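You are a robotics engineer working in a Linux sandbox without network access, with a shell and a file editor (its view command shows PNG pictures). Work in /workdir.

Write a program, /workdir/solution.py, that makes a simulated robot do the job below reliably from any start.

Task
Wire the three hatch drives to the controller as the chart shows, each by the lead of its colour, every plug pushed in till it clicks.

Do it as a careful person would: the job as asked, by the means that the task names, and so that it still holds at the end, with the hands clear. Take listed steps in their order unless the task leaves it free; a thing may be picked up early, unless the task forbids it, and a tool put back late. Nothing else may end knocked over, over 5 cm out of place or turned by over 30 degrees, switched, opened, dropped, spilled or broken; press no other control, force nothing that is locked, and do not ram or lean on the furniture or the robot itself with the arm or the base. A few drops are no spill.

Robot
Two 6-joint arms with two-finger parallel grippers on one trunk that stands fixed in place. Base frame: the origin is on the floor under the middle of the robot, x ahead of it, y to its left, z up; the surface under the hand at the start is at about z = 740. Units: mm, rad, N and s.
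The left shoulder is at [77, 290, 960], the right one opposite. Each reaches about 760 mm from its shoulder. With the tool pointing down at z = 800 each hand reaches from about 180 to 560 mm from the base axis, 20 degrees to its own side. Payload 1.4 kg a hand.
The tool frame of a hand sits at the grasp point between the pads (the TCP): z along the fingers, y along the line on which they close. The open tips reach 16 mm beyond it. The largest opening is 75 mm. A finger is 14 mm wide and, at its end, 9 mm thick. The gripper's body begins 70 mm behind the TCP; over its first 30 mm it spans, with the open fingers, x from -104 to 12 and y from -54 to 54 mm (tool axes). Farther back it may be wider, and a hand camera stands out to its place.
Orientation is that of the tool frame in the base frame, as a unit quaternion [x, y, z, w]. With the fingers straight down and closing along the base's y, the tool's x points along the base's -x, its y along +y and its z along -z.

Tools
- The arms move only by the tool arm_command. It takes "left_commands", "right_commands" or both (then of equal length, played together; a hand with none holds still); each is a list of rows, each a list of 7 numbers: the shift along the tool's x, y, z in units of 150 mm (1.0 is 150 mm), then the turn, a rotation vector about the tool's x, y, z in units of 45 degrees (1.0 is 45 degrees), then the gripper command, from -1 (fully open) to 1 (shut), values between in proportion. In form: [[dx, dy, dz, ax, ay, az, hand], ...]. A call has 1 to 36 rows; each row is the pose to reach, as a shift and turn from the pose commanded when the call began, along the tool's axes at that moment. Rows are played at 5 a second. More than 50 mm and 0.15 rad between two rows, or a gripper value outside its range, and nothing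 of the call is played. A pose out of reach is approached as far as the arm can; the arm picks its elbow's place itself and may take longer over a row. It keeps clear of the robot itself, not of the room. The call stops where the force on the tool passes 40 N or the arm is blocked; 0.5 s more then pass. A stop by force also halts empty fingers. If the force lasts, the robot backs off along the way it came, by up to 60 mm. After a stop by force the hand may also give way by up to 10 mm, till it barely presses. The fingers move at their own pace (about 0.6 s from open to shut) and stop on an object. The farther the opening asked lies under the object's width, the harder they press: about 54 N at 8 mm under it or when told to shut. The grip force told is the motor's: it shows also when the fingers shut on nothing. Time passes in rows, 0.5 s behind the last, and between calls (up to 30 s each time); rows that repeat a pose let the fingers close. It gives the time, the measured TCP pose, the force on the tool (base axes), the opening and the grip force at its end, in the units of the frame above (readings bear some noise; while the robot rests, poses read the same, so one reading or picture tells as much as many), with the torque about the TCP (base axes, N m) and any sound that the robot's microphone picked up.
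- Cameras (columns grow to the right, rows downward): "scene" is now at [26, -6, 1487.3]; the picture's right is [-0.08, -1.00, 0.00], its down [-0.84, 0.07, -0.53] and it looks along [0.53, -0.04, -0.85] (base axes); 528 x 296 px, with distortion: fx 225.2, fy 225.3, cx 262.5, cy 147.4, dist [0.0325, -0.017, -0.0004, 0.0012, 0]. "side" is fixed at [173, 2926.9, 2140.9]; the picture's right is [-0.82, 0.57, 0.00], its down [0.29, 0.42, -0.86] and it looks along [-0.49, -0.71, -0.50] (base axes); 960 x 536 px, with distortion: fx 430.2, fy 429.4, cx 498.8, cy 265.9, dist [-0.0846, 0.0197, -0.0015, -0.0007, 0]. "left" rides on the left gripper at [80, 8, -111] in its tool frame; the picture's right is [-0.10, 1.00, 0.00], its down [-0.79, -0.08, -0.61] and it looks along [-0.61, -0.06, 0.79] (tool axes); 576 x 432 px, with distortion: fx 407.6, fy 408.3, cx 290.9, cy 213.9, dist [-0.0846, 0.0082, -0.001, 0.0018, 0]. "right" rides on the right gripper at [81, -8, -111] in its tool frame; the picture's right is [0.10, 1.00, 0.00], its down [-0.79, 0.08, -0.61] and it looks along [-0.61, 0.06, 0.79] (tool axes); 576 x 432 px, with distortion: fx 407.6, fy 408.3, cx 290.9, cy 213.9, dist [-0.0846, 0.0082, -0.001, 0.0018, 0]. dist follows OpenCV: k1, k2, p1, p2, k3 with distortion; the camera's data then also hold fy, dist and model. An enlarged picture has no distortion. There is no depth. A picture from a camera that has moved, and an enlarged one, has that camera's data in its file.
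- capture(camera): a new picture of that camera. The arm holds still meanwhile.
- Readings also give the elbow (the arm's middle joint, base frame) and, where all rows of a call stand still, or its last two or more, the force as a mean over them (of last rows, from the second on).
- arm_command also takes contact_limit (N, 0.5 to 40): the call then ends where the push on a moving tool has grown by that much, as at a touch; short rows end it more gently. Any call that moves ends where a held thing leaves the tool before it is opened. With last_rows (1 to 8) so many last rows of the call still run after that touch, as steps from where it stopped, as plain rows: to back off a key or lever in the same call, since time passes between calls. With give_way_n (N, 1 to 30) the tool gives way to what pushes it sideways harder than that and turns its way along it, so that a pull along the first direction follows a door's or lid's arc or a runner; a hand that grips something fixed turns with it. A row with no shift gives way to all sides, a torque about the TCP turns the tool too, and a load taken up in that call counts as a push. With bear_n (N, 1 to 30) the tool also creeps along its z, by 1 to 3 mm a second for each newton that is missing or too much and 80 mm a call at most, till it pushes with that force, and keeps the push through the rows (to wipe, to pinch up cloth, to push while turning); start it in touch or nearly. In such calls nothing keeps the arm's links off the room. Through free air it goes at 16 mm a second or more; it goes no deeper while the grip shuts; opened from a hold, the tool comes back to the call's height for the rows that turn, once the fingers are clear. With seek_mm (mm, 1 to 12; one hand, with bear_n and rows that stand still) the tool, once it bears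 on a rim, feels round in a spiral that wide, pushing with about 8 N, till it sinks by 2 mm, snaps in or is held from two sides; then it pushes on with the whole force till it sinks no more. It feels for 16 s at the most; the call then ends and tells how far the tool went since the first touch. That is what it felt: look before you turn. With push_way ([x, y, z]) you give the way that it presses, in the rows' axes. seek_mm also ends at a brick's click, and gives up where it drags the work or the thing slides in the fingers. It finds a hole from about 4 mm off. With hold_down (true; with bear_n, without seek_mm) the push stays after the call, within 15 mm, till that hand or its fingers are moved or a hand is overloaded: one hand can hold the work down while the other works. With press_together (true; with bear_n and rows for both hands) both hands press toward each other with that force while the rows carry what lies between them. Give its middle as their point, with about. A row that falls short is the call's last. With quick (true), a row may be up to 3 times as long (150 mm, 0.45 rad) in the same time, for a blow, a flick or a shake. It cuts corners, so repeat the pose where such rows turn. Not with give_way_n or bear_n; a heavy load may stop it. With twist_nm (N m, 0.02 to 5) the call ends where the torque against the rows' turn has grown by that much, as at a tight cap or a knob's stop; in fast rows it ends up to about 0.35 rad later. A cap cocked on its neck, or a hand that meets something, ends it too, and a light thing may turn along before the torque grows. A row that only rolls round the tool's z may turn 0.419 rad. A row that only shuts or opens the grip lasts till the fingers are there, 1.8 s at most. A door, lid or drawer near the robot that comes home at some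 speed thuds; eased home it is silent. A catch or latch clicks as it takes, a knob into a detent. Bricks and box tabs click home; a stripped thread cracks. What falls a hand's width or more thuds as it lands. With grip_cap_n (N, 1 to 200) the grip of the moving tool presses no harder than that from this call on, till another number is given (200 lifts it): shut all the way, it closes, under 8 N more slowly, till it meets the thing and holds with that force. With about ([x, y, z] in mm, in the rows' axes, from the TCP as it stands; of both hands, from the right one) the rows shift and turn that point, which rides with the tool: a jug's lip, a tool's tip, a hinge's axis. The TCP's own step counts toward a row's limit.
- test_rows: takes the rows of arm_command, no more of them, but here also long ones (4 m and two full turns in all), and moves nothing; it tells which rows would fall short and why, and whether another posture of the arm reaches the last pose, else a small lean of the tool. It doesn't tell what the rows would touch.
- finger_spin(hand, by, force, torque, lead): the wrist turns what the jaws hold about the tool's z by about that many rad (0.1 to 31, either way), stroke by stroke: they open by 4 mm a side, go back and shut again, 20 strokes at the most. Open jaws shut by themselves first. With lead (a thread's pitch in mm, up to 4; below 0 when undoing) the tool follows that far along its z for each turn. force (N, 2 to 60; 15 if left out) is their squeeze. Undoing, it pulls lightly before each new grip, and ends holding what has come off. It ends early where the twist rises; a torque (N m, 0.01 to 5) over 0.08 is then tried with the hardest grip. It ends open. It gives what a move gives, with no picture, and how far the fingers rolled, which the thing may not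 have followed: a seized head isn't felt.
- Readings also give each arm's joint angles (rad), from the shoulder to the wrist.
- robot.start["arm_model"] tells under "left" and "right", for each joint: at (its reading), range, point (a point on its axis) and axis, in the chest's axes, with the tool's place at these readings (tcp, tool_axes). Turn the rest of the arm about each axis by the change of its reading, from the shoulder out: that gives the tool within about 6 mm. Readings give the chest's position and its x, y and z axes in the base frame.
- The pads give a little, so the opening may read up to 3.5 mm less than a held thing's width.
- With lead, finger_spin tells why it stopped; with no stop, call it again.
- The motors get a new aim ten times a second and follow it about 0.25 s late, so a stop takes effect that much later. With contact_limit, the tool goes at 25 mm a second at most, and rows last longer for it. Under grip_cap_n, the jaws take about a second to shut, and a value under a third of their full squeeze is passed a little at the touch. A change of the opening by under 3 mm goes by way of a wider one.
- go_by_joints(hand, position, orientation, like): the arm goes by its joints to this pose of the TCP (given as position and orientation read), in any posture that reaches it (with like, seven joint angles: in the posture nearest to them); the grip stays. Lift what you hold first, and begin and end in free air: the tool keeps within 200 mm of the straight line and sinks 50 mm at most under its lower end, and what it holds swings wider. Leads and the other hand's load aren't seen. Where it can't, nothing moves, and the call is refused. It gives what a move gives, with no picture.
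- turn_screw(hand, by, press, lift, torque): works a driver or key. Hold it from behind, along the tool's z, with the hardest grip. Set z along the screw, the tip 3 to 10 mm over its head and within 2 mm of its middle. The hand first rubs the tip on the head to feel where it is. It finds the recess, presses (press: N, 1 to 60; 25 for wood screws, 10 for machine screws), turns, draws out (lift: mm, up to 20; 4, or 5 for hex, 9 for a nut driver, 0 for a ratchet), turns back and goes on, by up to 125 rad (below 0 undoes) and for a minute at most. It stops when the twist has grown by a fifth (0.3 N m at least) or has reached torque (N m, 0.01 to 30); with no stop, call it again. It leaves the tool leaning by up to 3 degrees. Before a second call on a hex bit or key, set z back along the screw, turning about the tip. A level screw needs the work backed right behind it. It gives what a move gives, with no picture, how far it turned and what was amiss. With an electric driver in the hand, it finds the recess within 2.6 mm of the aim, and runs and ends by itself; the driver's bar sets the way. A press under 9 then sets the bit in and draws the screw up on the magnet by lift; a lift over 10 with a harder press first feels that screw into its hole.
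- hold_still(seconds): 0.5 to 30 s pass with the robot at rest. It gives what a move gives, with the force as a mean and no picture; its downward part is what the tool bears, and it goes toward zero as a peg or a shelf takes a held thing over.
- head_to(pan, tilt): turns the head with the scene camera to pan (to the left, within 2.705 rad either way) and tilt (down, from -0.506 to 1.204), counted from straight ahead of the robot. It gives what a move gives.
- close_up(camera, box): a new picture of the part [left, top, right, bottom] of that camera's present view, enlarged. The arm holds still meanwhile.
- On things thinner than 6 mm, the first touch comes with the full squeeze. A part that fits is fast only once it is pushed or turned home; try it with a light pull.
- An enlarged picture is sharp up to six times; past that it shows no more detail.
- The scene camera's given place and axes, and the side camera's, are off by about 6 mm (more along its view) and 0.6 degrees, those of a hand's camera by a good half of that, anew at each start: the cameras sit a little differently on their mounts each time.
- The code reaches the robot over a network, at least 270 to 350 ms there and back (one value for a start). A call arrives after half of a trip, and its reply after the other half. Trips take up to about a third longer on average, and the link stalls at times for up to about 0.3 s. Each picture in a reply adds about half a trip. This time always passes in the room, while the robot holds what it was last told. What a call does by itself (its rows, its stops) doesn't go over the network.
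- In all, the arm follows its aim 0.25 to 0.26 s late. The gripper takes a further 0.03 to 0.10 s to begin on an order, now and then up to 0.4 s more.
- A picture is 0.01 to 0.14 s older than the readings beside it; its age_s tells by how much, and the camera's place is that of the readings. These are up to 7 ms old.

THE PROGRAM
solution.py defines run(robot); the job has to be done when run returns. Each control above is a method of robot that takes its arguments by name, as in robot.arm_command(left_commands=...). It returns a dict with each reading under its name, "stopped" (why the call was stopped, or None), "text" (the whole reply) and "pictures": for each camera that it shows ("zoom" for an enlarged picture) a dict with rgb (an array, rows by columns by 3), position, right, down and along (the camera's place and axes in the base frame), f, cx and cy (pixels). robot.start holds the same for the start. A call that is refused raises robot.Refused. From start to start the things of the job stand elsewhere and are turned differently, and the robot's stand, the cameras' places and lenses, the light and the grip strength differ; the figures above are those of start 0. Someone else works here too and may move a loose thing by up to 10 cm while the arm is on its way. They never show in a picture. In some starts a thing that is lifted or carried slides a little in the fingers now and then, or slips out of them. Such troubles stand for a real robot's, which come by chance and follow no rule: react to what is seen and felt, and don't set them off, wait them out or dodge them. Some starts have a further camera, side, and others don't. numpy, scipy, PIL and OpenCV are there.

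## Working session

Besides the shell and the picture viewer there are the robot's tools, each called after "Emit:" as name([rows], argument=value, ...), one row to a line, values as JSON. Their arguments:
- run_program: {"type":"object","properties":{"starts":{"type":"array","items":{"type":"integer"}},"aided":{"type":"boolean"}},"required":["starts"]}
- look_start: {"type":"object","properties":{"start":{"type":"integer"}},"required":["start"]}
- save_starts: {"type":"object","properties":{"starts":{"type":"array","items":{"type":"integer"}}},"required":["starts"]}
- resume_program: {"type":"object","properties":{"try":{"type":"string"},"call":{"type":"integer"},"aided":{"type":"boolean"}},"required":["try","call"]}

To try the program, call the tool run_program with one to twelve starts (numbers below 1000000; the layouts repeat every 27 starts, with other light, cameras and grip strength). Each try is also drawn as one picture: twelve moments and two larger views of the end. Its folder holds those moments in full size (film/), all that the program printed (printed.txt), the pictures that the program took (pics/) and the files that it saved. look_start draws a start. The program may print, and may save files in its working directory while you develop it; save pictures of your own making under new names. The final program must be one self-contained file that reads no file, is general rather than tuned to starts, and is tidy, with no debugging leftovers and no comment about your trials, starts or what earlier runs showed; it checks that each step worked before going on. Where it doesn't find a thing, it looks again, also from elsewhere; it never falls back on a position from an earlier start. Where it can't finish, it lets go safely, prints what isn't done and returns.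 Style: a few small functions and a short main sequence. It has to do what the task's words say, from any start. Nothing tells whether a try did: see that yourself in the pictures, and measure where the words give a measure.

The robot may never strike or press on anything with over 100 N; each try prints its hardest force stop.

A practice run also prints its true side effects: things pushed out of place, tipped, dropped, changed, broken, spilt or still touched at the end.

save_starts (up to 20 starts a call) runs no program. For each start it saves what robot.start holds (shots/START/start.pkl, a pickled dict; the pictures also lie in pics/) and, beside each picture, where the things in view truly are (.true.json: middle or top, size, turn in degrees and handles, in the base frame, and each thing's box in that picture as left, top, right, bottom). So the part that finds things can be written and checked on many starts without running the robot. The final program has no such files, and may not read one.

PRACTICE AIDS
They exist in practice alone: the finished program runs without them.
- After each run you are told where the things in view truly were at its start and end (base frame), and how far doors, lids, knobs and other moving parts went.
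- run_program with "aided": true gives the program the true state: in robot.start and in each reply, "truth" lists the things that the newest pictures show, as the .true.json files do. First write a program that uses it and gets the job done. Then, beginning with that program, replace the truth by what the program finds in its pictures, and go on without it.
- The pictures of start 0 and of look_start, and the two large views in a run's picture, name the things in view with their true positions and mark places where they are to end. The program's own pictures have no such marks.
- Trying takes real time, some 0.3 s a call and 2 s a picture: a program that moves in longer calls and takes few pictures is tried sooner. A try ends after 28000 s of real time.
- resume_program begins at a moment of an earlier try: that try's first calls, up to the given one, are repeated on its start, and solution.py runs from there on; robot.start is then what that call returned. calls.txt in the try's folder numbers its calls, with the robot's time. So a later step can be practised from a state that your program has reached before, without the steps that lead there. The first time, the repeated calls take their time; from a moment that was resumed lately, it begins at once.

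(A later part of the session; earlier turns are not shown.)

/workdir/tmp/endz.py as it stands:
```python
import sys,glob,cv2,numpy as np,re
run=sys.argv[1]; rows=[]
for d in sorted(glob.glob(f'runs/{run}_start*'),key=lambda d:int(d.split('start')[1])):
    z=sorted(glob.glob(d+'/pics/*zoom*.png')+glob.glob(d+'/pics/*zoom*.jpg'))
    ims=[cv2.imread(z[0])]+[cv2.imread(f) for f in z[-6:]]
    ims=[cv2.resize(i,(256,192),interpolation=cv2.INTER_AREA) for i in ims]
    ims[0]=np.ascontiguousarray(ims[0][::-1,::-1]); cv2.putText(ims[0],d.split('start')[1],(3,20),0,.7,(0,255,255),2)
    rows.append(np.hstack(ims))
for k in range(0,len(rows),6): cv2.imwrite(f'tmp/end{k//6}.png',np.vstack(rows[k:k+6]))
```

Emit:
run_program(starts=[1025,1026,1027,60217,130451,248803,371160,455509,590042,683377,771931,904618], aided=false)

```text
start 1025: the program ran to its end; ended at 704 s after 294 calls; force stops 0; side effects: none; picture: runs/045_start1025/film.png
truly, at the start (base frame, mm): red lead middle [310.0, 4.0, 743.0]; red plug middle [287.0, 307.0, 747.0], turned 177.0 degrees; red plug middle [328.0, -299.0, 747.0], turned -149.0 degrees; yellow lead middle [236.0, -36.0, 743.0]; yellow plug middle [240.0, 268.0, 747.0], turned -47.0 degrees; blue lead middle [391.0, -57.0, 743.0]; blue plug middle [356.0, 245.0, 747.0], turned -55.0 degrees; blue plug middle [421.0, -359.0, 747.0], turned -117.0 degrees; wiring chart middle [715.0, -293.0, 873.0], turned -93.0 degrees
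truly, at the end (base frame, mm): red lead middle [379.0, 108.0, 773.0]; red plug middle [434.0, 379.0, 782.0], turned -84.0 degrees; red plug middle [433.0, -164.0, 782.0], turned -148.0 degrees; yellow lead middle [362.0, 9.0, 763.0]; yellow plug middle [434.0, 235.0, 782.0], turned 75.0 degrees; yellow plug middle [433.0, -230.0, 782.0], turned 77.0 degrees; blue lead middle [278.0, 3.0, 755.0]; blue plug middle [434.0, 90.0, 782.0], turned 62.0 degrees; blue plug middle [433.0, -100.0, 782.0], turned 82.0 degrees; wiring chart middle [715.0, -293.0, 873.0], turned -93.0 degrees
yellow plug for controller C: the plug needs a new grip
All six plugs clicked home.

start 1026: the program ran to its end; ended at 618 s after 260 calls; force stops 0; side effects: none; picture: runs/045_start1026/film.png
truly, at the start (base frame, mm): red lead middle [342.0, -54.0, 743.0]; red plug middle [362.0, 249.0, 747.0], turned 169.0 degrees; red plug middle [316.0, -357.0, 747.0], turned -157.0 degrees; yellow lead middle [458.0, 101.0, 744.0]; yellow plug middle [377.0, 387.0, 747.0], turned 36.0 degrees; yellow plug middle [517.0, -192.0, 748.0], turned -86.0 degrees; blue lead middle [473.0, 86.0, 744.0]; blue plug middle [435.0, 381.0, 747.0], turned -47.0 degrees; blue plug middle [469.0, -198.0, 747.0], turned -85.0 degrees
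truly, at the end (base frame, mm): red lead middle [475.0, 108.0, 775.0]; red plug middle [534.0, 380.0, 782.0], turned -87.0 degrees; red plug middle [533.0, -163.0, 782.0], turned -115.0 degrees; yellow lead middle [446.0, 7.0, 755.0]; yellow plug middle [533.0, 235.0, 782.0], turned 124.0 degrees; yellow plug middle [534.0, -230.0, 782.0], turned -165.0 degrees; blue lead middle [471.0, 75.0, 758.0]; blue plug middle [533.0, 90.0, 781.0], turned 14.0 degrees; blue plug middle [534.0, -100.0, 782.0], turned 91.0 degrees
All six plugs clicked home.

start 1027: the program ran to its end; ended at 612 s after 248 calls; force stops 0; side effects: none; picture: runs/045_start1027/film.png
truly, at the start (base frame, mm): red lead middle [463.0, -164.0, 744.0]; red plug middle [522.0, 133.0, 747.0], turned 144.0 degrees; red plug middle [427.0, -464.0, 747.0], turned 132.0 degrees; yellow lead middle [374.0, -51.0, 743.0]; yellow plug middle [413.0, 251.0, 747.0], turned -53.0 degrees; yellow plug middle [341.0, -353.0, 747.0], turned 122.0 degrees; blue lead middle [473.0, -144.0, 743.0]; blue plug middle [456.0, 159.0, 747.0], turned -17.0 degrees; blue plug middle [490.0, -445.0, 747.0], turned -109.0 degrees
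truly, at the end (base frame, mm): red lead middle [481.0, -44.0, 772.0]; red plug middle [534.0, 229.0, 782.0], turned -87.0 degrees; red plug middle [533.0, -314.0, 782.0], turned -102.0 degrees; yellow lead middle [435.0, -144.0, 758.0]; yellow plug middle [534.0, 85.0, 782.0], turned -152.0 degrees; yellow plug middle [534.0, -380.0, 782.0], turned 171.0 degrees; blue lead middle [468.0, -124.0, 758.0]; blue plug middle [534.0, -59.0, 782.0], turned 77.0 degrees; blue plug middle [534.0, -250.0, 782.0], turned -21.0 degrees
yellow plug for drive 2: the plug needs a new grip
All six plugs clicked home.

start 60217: the program ran to its end; ended at 651 s after 260 calls; force stops 0; side effects: none; picture: runs/045_start60217/film.png
truly, at the start (base frame, mm): red lead middle [406.0, -29.0, 743.0]; red plug middle [375.0, 269.0, 747.0], turned -87.0 degrees; red plug middle [426.0, -330.0, 747.0], turned -122.0 degrees; yellow lead middle [331.0, -166.0, 743.0]; yellow plug middle [317.0, 137.0, 747.0], turned -93.0 degrees; yellow plug middle [352.0, -469.0, 747.0], turned -78.0 degrees; blue lead middle [374.0, -153.0, 743.0]; blue plug middle [356.0, 147.0, 747.0], turned -82.0 degrees; blue plug middle [416.0, -450.0, 747.0], turned -90.0 degrees
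truly, at the end (base frame, mm): red lead middle [479.0, -42.0, 773.0]; red plug middle [534.0, 229.0, 782.0], turned -88.0 degrees; red plug middle [534.0, -314.0, 782.0], turned -96.0 degrees; yellow lead middle [461.0, -145.0, 765.0]; yellow plug middle [534.0, 85.0, 782.0], turned 73.0 degrees; yellow plug middle [534.0, -380.0, 782.0], turned -95.0 degrees; blue lead middle [379.0, -145.0, 755.0]; blue plug middle [533.0, -59.0, 782.0], turned -112.0 degrees; blue plug middle [534.0, -250.0, 782.0], turned -92.0 degrees
blue plug for drive 3: the plug needs a new grip
All six plugs clicked home.

start 130451: the program ran to its end; ended at 890 s after 360 calls; force stops 0; side effects: none; picture: runs/045_start130451/film.png
truly, at the start (base frame, mm): red lead middle [349.0, -32.0, 744.0]; red plug middle [419.0, 256.0, 747.0], turned 26.0 degrees; red plug middle [306.0, -325.0, 747.0], turned -119.0 degrees; yellow lead middle [360.0, 60.0, 743.0]; yellow plug middle [363.0, 357.0, 747.0], turned 24.0 degrees; yellow plug middle [362.0, -242.0, 747.0], turned 102.0 degrees; blue lead middle [465.0, 110.0, 743.0]; blue plug middle [447.0, 413.0, 747.0], turned -59.0 degrees; blue plug middle [477.0, -194.0, 747.0], turned -121.0 degrees
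truly, at the end (base frame, mm): red lead middle [437.0, 108.0, 762.0]; red plug middle [483.0, 380.0, 782.0], turned -85.0 degrees; red plug middle [484.0, -164.0, 782.0], turned -110.0 degrees; yellow lead middle [390.0, 9.0, 754.0]; yellow plug middle [483.0, 235.0, 782.0], turned -113.0 degrees; blue lead middle [413.0, 66.0, 766.0]; blue plug middle [484.0, -100.0, 782.0], turned -89.0 degrees
blue plug for controller A: the fingers missed the lead
red plug for controller B: the plug needs a new grip
yellow plug for drive 2: the plug needs a new grip
yellow plug for drive 2: the plug needs a new grip
red plug for drive 1: the plug needs a new grip
All six plugs clicked home.

start 248803: the program ran to its end; ended at 622 s after 239 calls; force stops 0; side effects: none; picture: runs/045_start248803/film.png
truly, at the start (base frame, mm): red lead middle [410.0, -113.0, 744.0]; red plug middle [382.0, 187.0, 747.0], turned -56.0 degrees; red plug middle [420.0, -411.0, 747.0], turned 107.0 degrees; yellow lead middle [437.0, -172.0, 744.0]; yellow plug middle [498.0, 126.0, 747.0], turned -116.0 degrees; yellow plug middle [378.0, -470.0, 747.0], turned 75.0 degrees; blue lead middle [486.0, -26.0, 743.0]; blue plug middle [444.0, 274.0, 747.0], turned 46.0 degrees; blue plug middle [524.0, -327.0, 747.0], turned 68.0 degrees
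truly, at the end (base frame, mm): red lead middle [481.0, -43.0, 782.0]; red plug middle [533.0, 229.0, 782.0], turned -100.0 degrees; red plug middle [534.0, -314.0, 782.0], turned -64.0 degrees; yellow lead middle [437.0, -147.0, 756.0]; yellow plug middle [534.0, 85.0, 782.0], turned -114.0 degrees; yellow plug middle [534.0, -380.0, 783.0], turned -18.0 degrees; blue lead middle [451.0, -82.0, 754.0]; blue plug middle [533.0, -59.0, 782.0], turned 173.0 degrees; blue plug middle [533.0, -250.0, 782.0], turned 91.0 degrees
yellow plug for controller C: the plug needs a new grip
All six plugs clicked home.

start 371160: the program ran to its end; ended at 558 s after 229 calls; force stops 0; side effects: none; picture: runs/045_start371160/film.png
truly, at the start (base frame, mm): red lead middle [386.0, 27.0, 744.0]; red plug middle [419.0, 327.0, 747.0], turned 7.0 degrees; red plug middle [378.0, -272.0, 747.0], turned -120.0 degrees; yellow lead middle [357.0, -122.0, 743.0]; yellow plug middle [327.0, 180.0, 747.0], turned 151.0 degrees; yellow plug middle [395.0, -424.0, 747.0], turned -101.0 degrees; blue lead middle [364.0, -47.0, 744.0]; blue plug middle [356.0, 250.0, 747.0], turned 109.0 degrees; blue plug middle [424.0, -341.0, 747.0], turned 53.0 degrees
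truly, at the end (base frame, mm): red lead middle [476.0, 7.0, 776.0]; red plug middle [533.0, 279.0, 782.0], turned -90.0 degrees; red plug middle [533.0, -263.0, 782.0], turned -94.0 degrees; yellow lead middle [459.0, -94.0, 765.0]; yellow plug middle [534.0, -330.0, 782.0], turned -20.0 degrees; blue lead middle [382.0, -81.0, 754.0]; blue plug middle [534.0, -10.0, 782.0], turned 109.0 degrees
All six plugs clicked home.

start 455509: the program ran to its end; ended at 787 s after 322 calls; force stops 0; side effects: none; picture: runs/045_start455509/film.png
truly, at the start (base frame, mm): red lead middle [344.0, 28.0, 744.0]; red plug middle [356.0, 320.0, 747.0], turned -165.0 degrees; red plug middle [366.0, -266.0, 747.0], turned -114.0 degrees; yellow lead middle [245.0, 161.0, 743.0]; yellow plug middle [236.0, 465.0, 747.0], turned -44.0 degrees; yellow plug middle [260.0, -142.0, 747.0], turned 131.0 degrees; blue lead middle [335.0, 143.0, 743.0]; blue plug middle [290.0, 441.0, 747.0], turned -71.0 degrees; blue plug middle [381.0, -153.0, 747.0], turned -71.0 degrees
truly, at the end (base frame, mm): red lead middle [372.0, 156.0, 772.0]; red plug middle [433.0, 429.0, 782.0], turned -90.0 degrees; red plug middle [433.0, -114.0, 782.0], turned 89.0 degrees; yellow lead middle [355.0, 51.0, 760.0]; yellow plug middle [433.0, 285.0, 782.0], turned 169.0 degrees; yellow plug middle [434.0, -180.0, 782.0], turned 148.0 degrees; blue lead middle [370.0, 123.0, 758.0]; blue plug middle [434.0, 140.0, 782.0], turned 138.0 degrees; blue plug middle [433.0, -50.0, 782.0], turned 90.0 degrees
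yellow plug for drive 2: the plug needs a new grip
yellow plug for drive 2: the plug needs a new grip
All six plugs clicked home.

start 590042: the program ran to its end; ended at 644 s after 261 calls; force stops 0; side effects: none; picture: runs/045_start590042/film.png
truly, at the start (base frame, mm): red lead middle [386.0, 37.0, 743.0]; red plug middle [371.0, 340.0, 747.0], turned -20.0 degrees; red plug middle [387.0, -263.0, 747.0], turned -151.0 degrees; yellow lead middle [246.0, -164.0, 743.0]; yellow plug middle [272.0, 138.0, 747.0], turned -51.0 degrees; blue lead middle [414.0, -81.0, 744.0]; blue plug middle [410.0, 217.0, 747.0], turned -89.0 degrees; blue plug middle [377.0, -364.0, 747.0], turned -55.0 degrees; wiring chart middle [695.0, -375.0, 873.0], turned -97.0 degrees
truly, at the end (base frame, mm): red lead middle [382.0, 7.0, 777.0]; red plug middle [433.0, 279.0, 782.0], turned -93.0 degrees; red plug middle [434.0, -264.0, 782.0], turned -130.0 degrees; yellow lead middle [340.0, -93.0, 754.0]; yellow plug middle [434.0, -330.0, 782.0], turned -138.0 degrees; blue lead middle [318.0, -53.0, 755.0]; blue plug middle [433.0, -9.0, 782.0], turned 93.0 degrees; blue plug middle [434.0, -200.0, 782.0], turned 98.0 degrees; wiring chart middle [695.0, -375.0, 873.0], turned -97.0 degrees
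All six plugs clicked home.

start 683377: the program ran to its end; ended at 639 s after 259 calls; force stops 0; side effects: none; picture: runs/045_start683377/film.png
truly, at the start (base frame, mm): red lead middle [406.0, -29.0, 743.0]; red plug middle [375.0, 269.0, 747.0], turned -87.0 degrees; red plug middle [426.0, -330.0, 747.0], turned -122.0 degrees; yellow lead middle [331.0, -166.0, 743.0]; yellow plug middle [317.0, 137.0, 747.0], turned -93.0 degrees; yellow plug middle [352.0, -469.0, 747.0], turned -78.0 degrees; blue lead middle [374.0, -153.0, 743.0]; blue plug middle [356.0, 147.0, 747.0], turned -82.0 degrees; blue plug middle [416.0, -450.0, 747.0], turned -90.0 degrees
truly, at the end (base frame, mm): red lead middle [477.0, -43.0, 771.0]; red plug middle [534.0, 229.0, 782.0], turned -90.0 degrees; red plug middle [533.0, -314.0, 782.0], turned -111.0 degrees; yellow lead middle [459.0, -147.0, 764.0]; yellow plug middle [534.0, 85.0, 782.0], turned -76.0 degrees; yellow plug middle [533.0, -380.0, 781.0], turned -159.0 degrees; blue lead middle [379.0, -145.0, 755.0]; blue plug middle [533.0, -60.0, 782.0], turned -123.0 degrees; blue plug middle [534.0, -250.0, 782.0], turned -130.0 degrees
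red plug for drive 1: the plug needs a new grip
All six plugs clicked home.

start 771931: the program ran to its end; ended at 561 s after 225 calls; force stops 0; side effects: none; picture: runs/045_start771931/film.png
truly, at the start (base frame, mm): red lead middle [463.0, -164.0, 744.0]; red plug middle [522.0, 133.0, 747.0], turned 144.0 degrees; red plug middle [427.0, -464.0, 747.0], turned 132.0 degrees; yellow lead middle [374.0, -51.0, 743.0]; yellow plug middle [413.0, 251.0, 747.0], turned -53.0 degrees; yellow plug middle [341.0, -353.0, 747.0], turned 122.0 degrees; blue lead middle [473.0, -144.0, 743.0]; blue plug middle [456.0, 159.0, 747.0], turned -17.0 degrees; blue plug middle [490.0, -445.0, 747.0], turned -109.0 degrees
truly, at the end (base frame, mm): red lead middle [481.0, -45.0, 768.0]; red plug middle [533.0, 229.0, 782.0], turned -90.0 degrees; red plug middle [534.0, -314.0, 782.0], turned -126.0 degrees; yellow lead middle [438.0, -149.0, 760.0]; yellow plug middle [534.0, 85.0, 782.0], turned -172.0 degrees; yellow plug middle [534.0, -380.0, 782.0], turned 58.0 degrees; blue lead middle [467.0, -144.0, 756.0]; blue plug middle [534.0, -60.0, 782.0], turned -110.0 degrees; blue plug middle [534.0, -250.0, 782.0], turned 5.0 degrees
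All six plugs clicked home.

start 904618: the program ran to its end; ended at 576 s after 243 calls; force stops 0; side effects: none; picture: runs/045_start904618/film.png
truly, at the start (base frame, mm): red lead middle [428.0, -4.0, 743.0]; red plug middle [414.0, 299.0, 747.0], turned 158.0 degrees; red plug middle [436.0, -308.0, 747.0], turned -166.0 degrees; yellow lead middle [382.0, 153.0, 744.0]; yellow plug middle [424.0, 453.0, 747.0], turned -145.0 degrees; yellow plug middle [354.0, -147.0, 747.0], turned 118.0 degrees; blue lead middle [377.0, 25.0, 743.0]; blue plug middle [370.0, 328.0, 747.0], turned 64.0 degrees; blue plug middle [379.0, -278.0, 747.0], turned 78.0 degrees
truly, at the end (base frame, mm): red lead middle [473.0, 108.0, 768.0]; red plug middle [533.0, 379.0, 782.0], turned -85.0 degrees; red plug middle [534.0, -163.0, 782.0], turned -113.0 degrees; yellow lead middle [455.0, 11.0, 764.0]; yellow plug middle [533.0, 235.0, 782.0], turned -175.0 degrees; yellow plug middle [534.0, -230.0, 782.0], turned -74.0 degrees; blue lead middle [428.0, 32.0, 757.0]; blue plug middle [533.0, 91.0, 782.0], turned 23.0 degrees; blue plug middle [534.0, -100.0, 782.0], turned 81.0 degrees
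All six plugs clicked home.
```

```bash
cd /workdir && python3 tmp/endz.py 045 && cmp solution.py dev/final_043.py && echo unchanged && for r in 043 044 045; do for d in runs/${r}_start*; do cmp -s $d/solution.py solution.py || echo DIFF $d; done; done; echo "tries with a retry:"; grep -l "plug for" runs/04[345]_start*/printed.txt | wc -l; cat runs/04[345]_start*/printed.txt | sed 's/.*: //' | sort | uniq -c
```

```text
unchanged
tries with a retry:
16
     36 All six plugs clicked home.
      1 the fingers did not get down
      4 the fingers missed the lead
      1 the lead was not where it had been seen
      1 the plug did not click
      1 the plug lies badly
     19 the plug needs a new grip
```

View /workdir/tmp/end0.png

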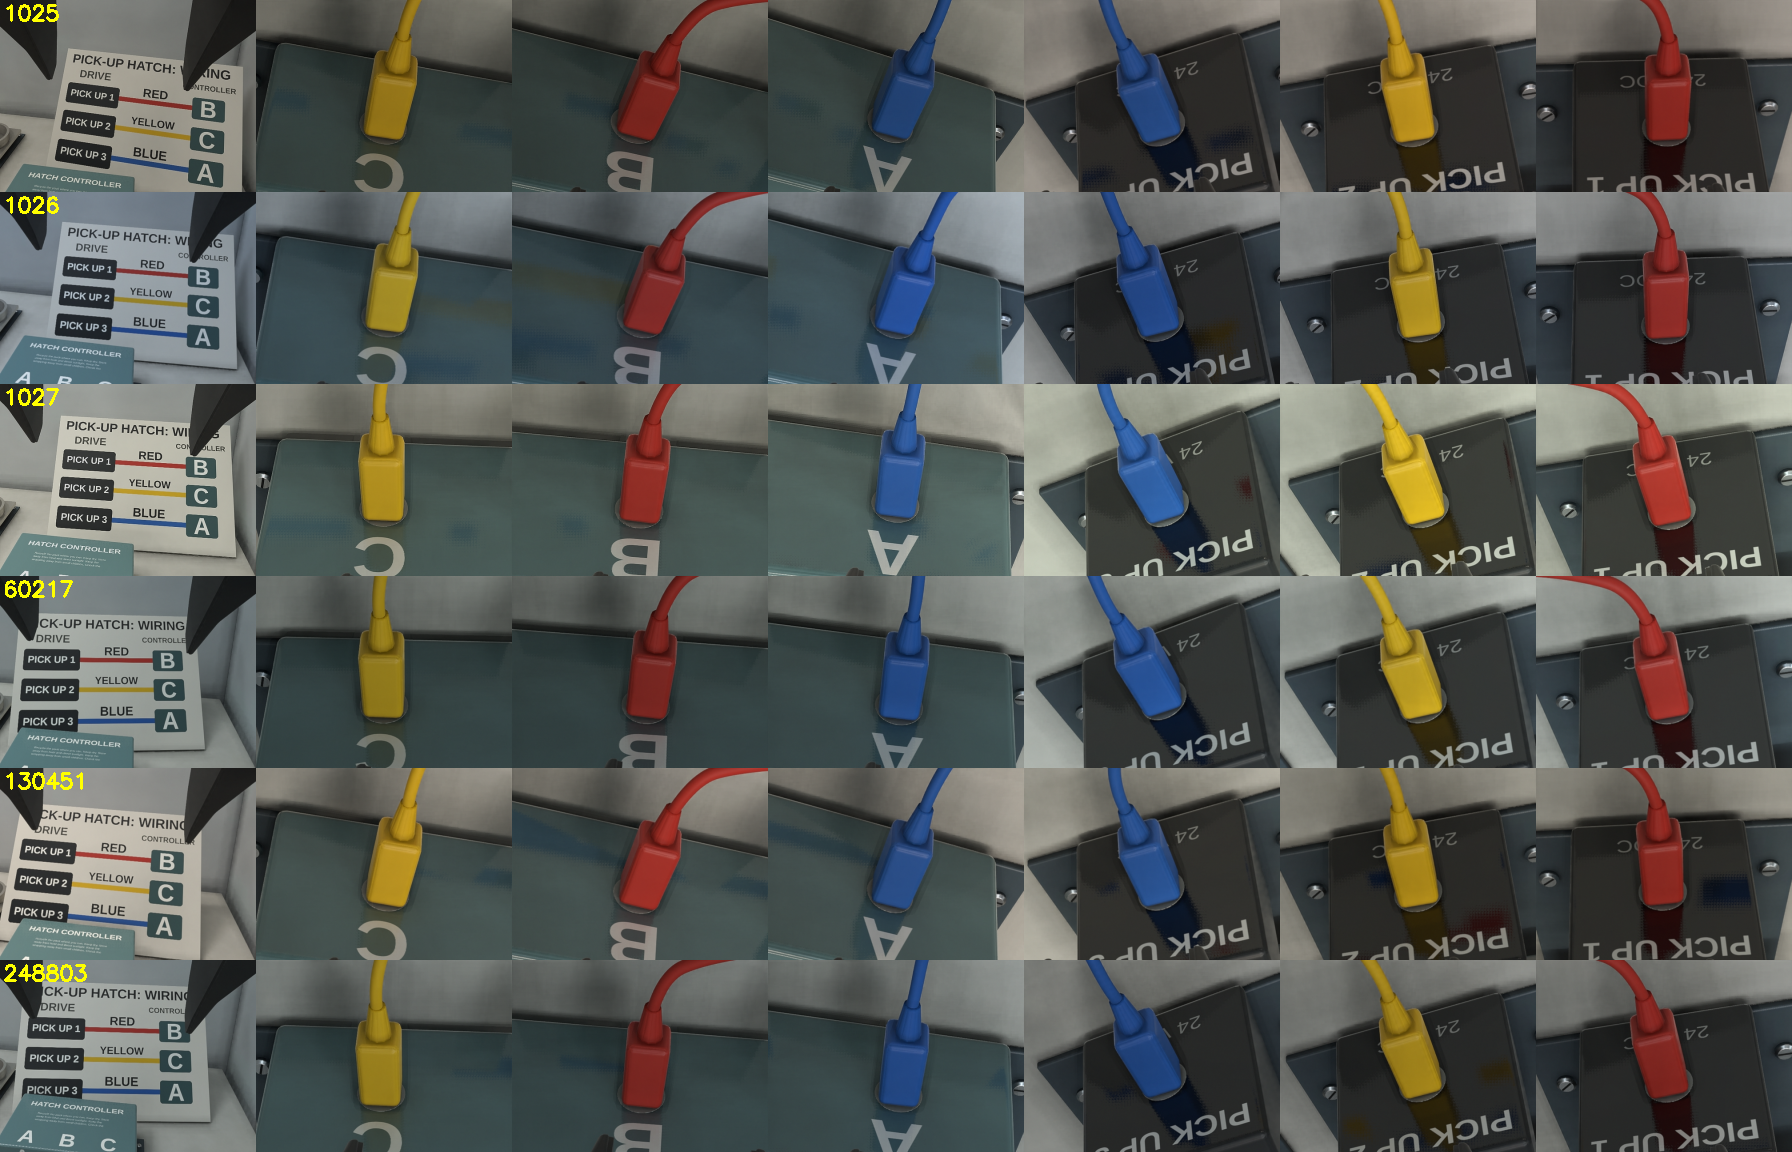

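View /workdir/tmp/end1.png

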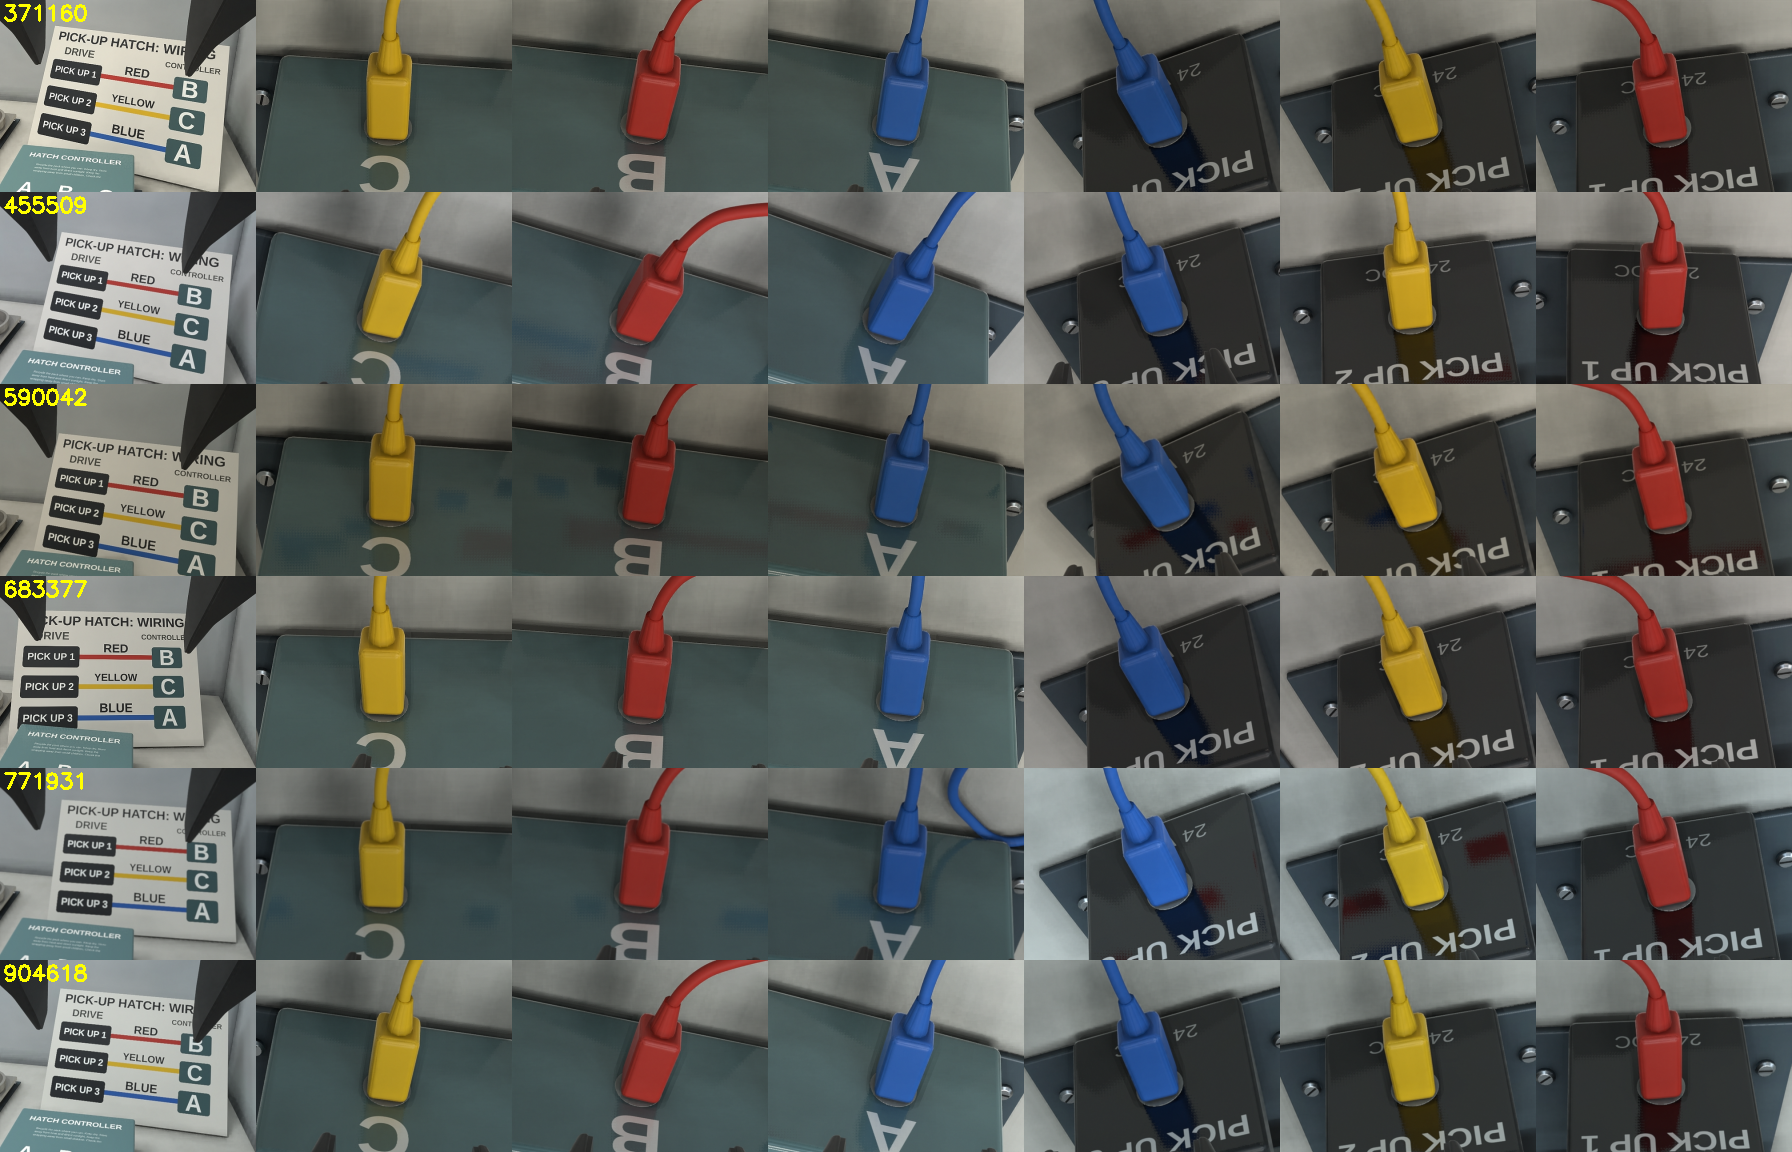

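```bash
cd /workdir && python3 - <<'E'
import glob,cv2,numpy as np
ims=[]
for d in sorted(glob.glob('runs/043_start*')):
    z=sorted(glob.glob(d+'/pics/*zoom*.png'))
    i=np.ascontiguousarray(cv2.resize(cv2.imread(z[0]),(288,216),interpolation=cv2.INTER_AREA)[::-1,::-1]); cv2.putText(i,d.split('start')[1],(3,20),0,.7,(0,255,255),2); ims.append(i)
cv2.imwrite('tmp/charts043.png',np.vstack([np.hstack(ims[:6]),np.hstack(ims[6:])]))
E
```

```text
(no output)
```

View /workdir/tmp/charts043.png

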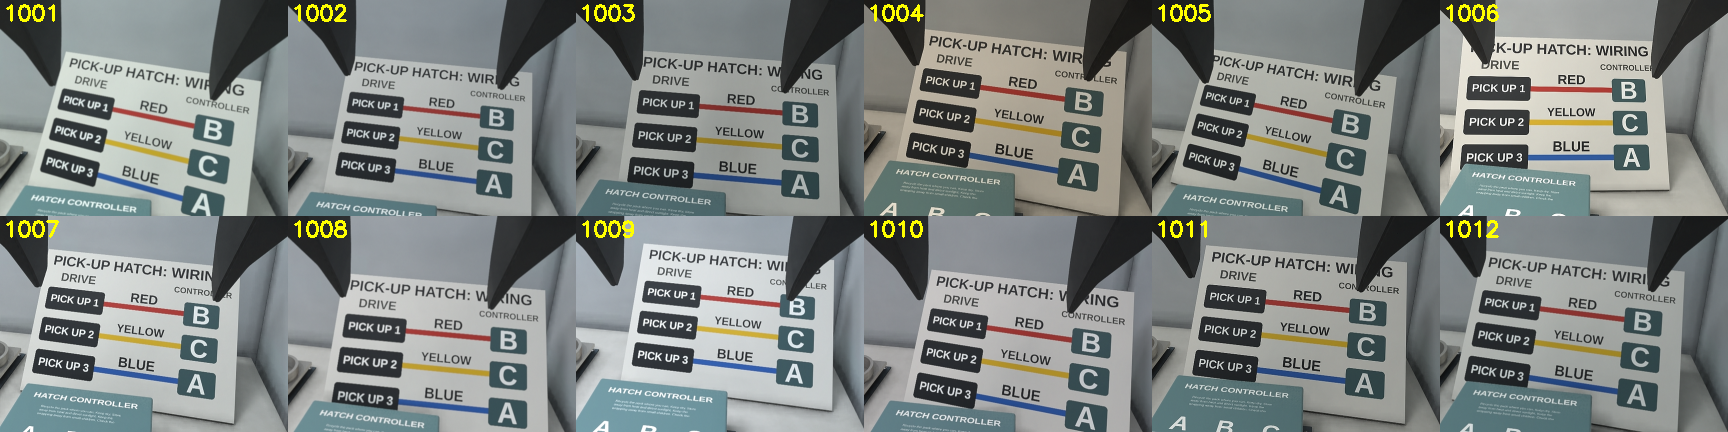

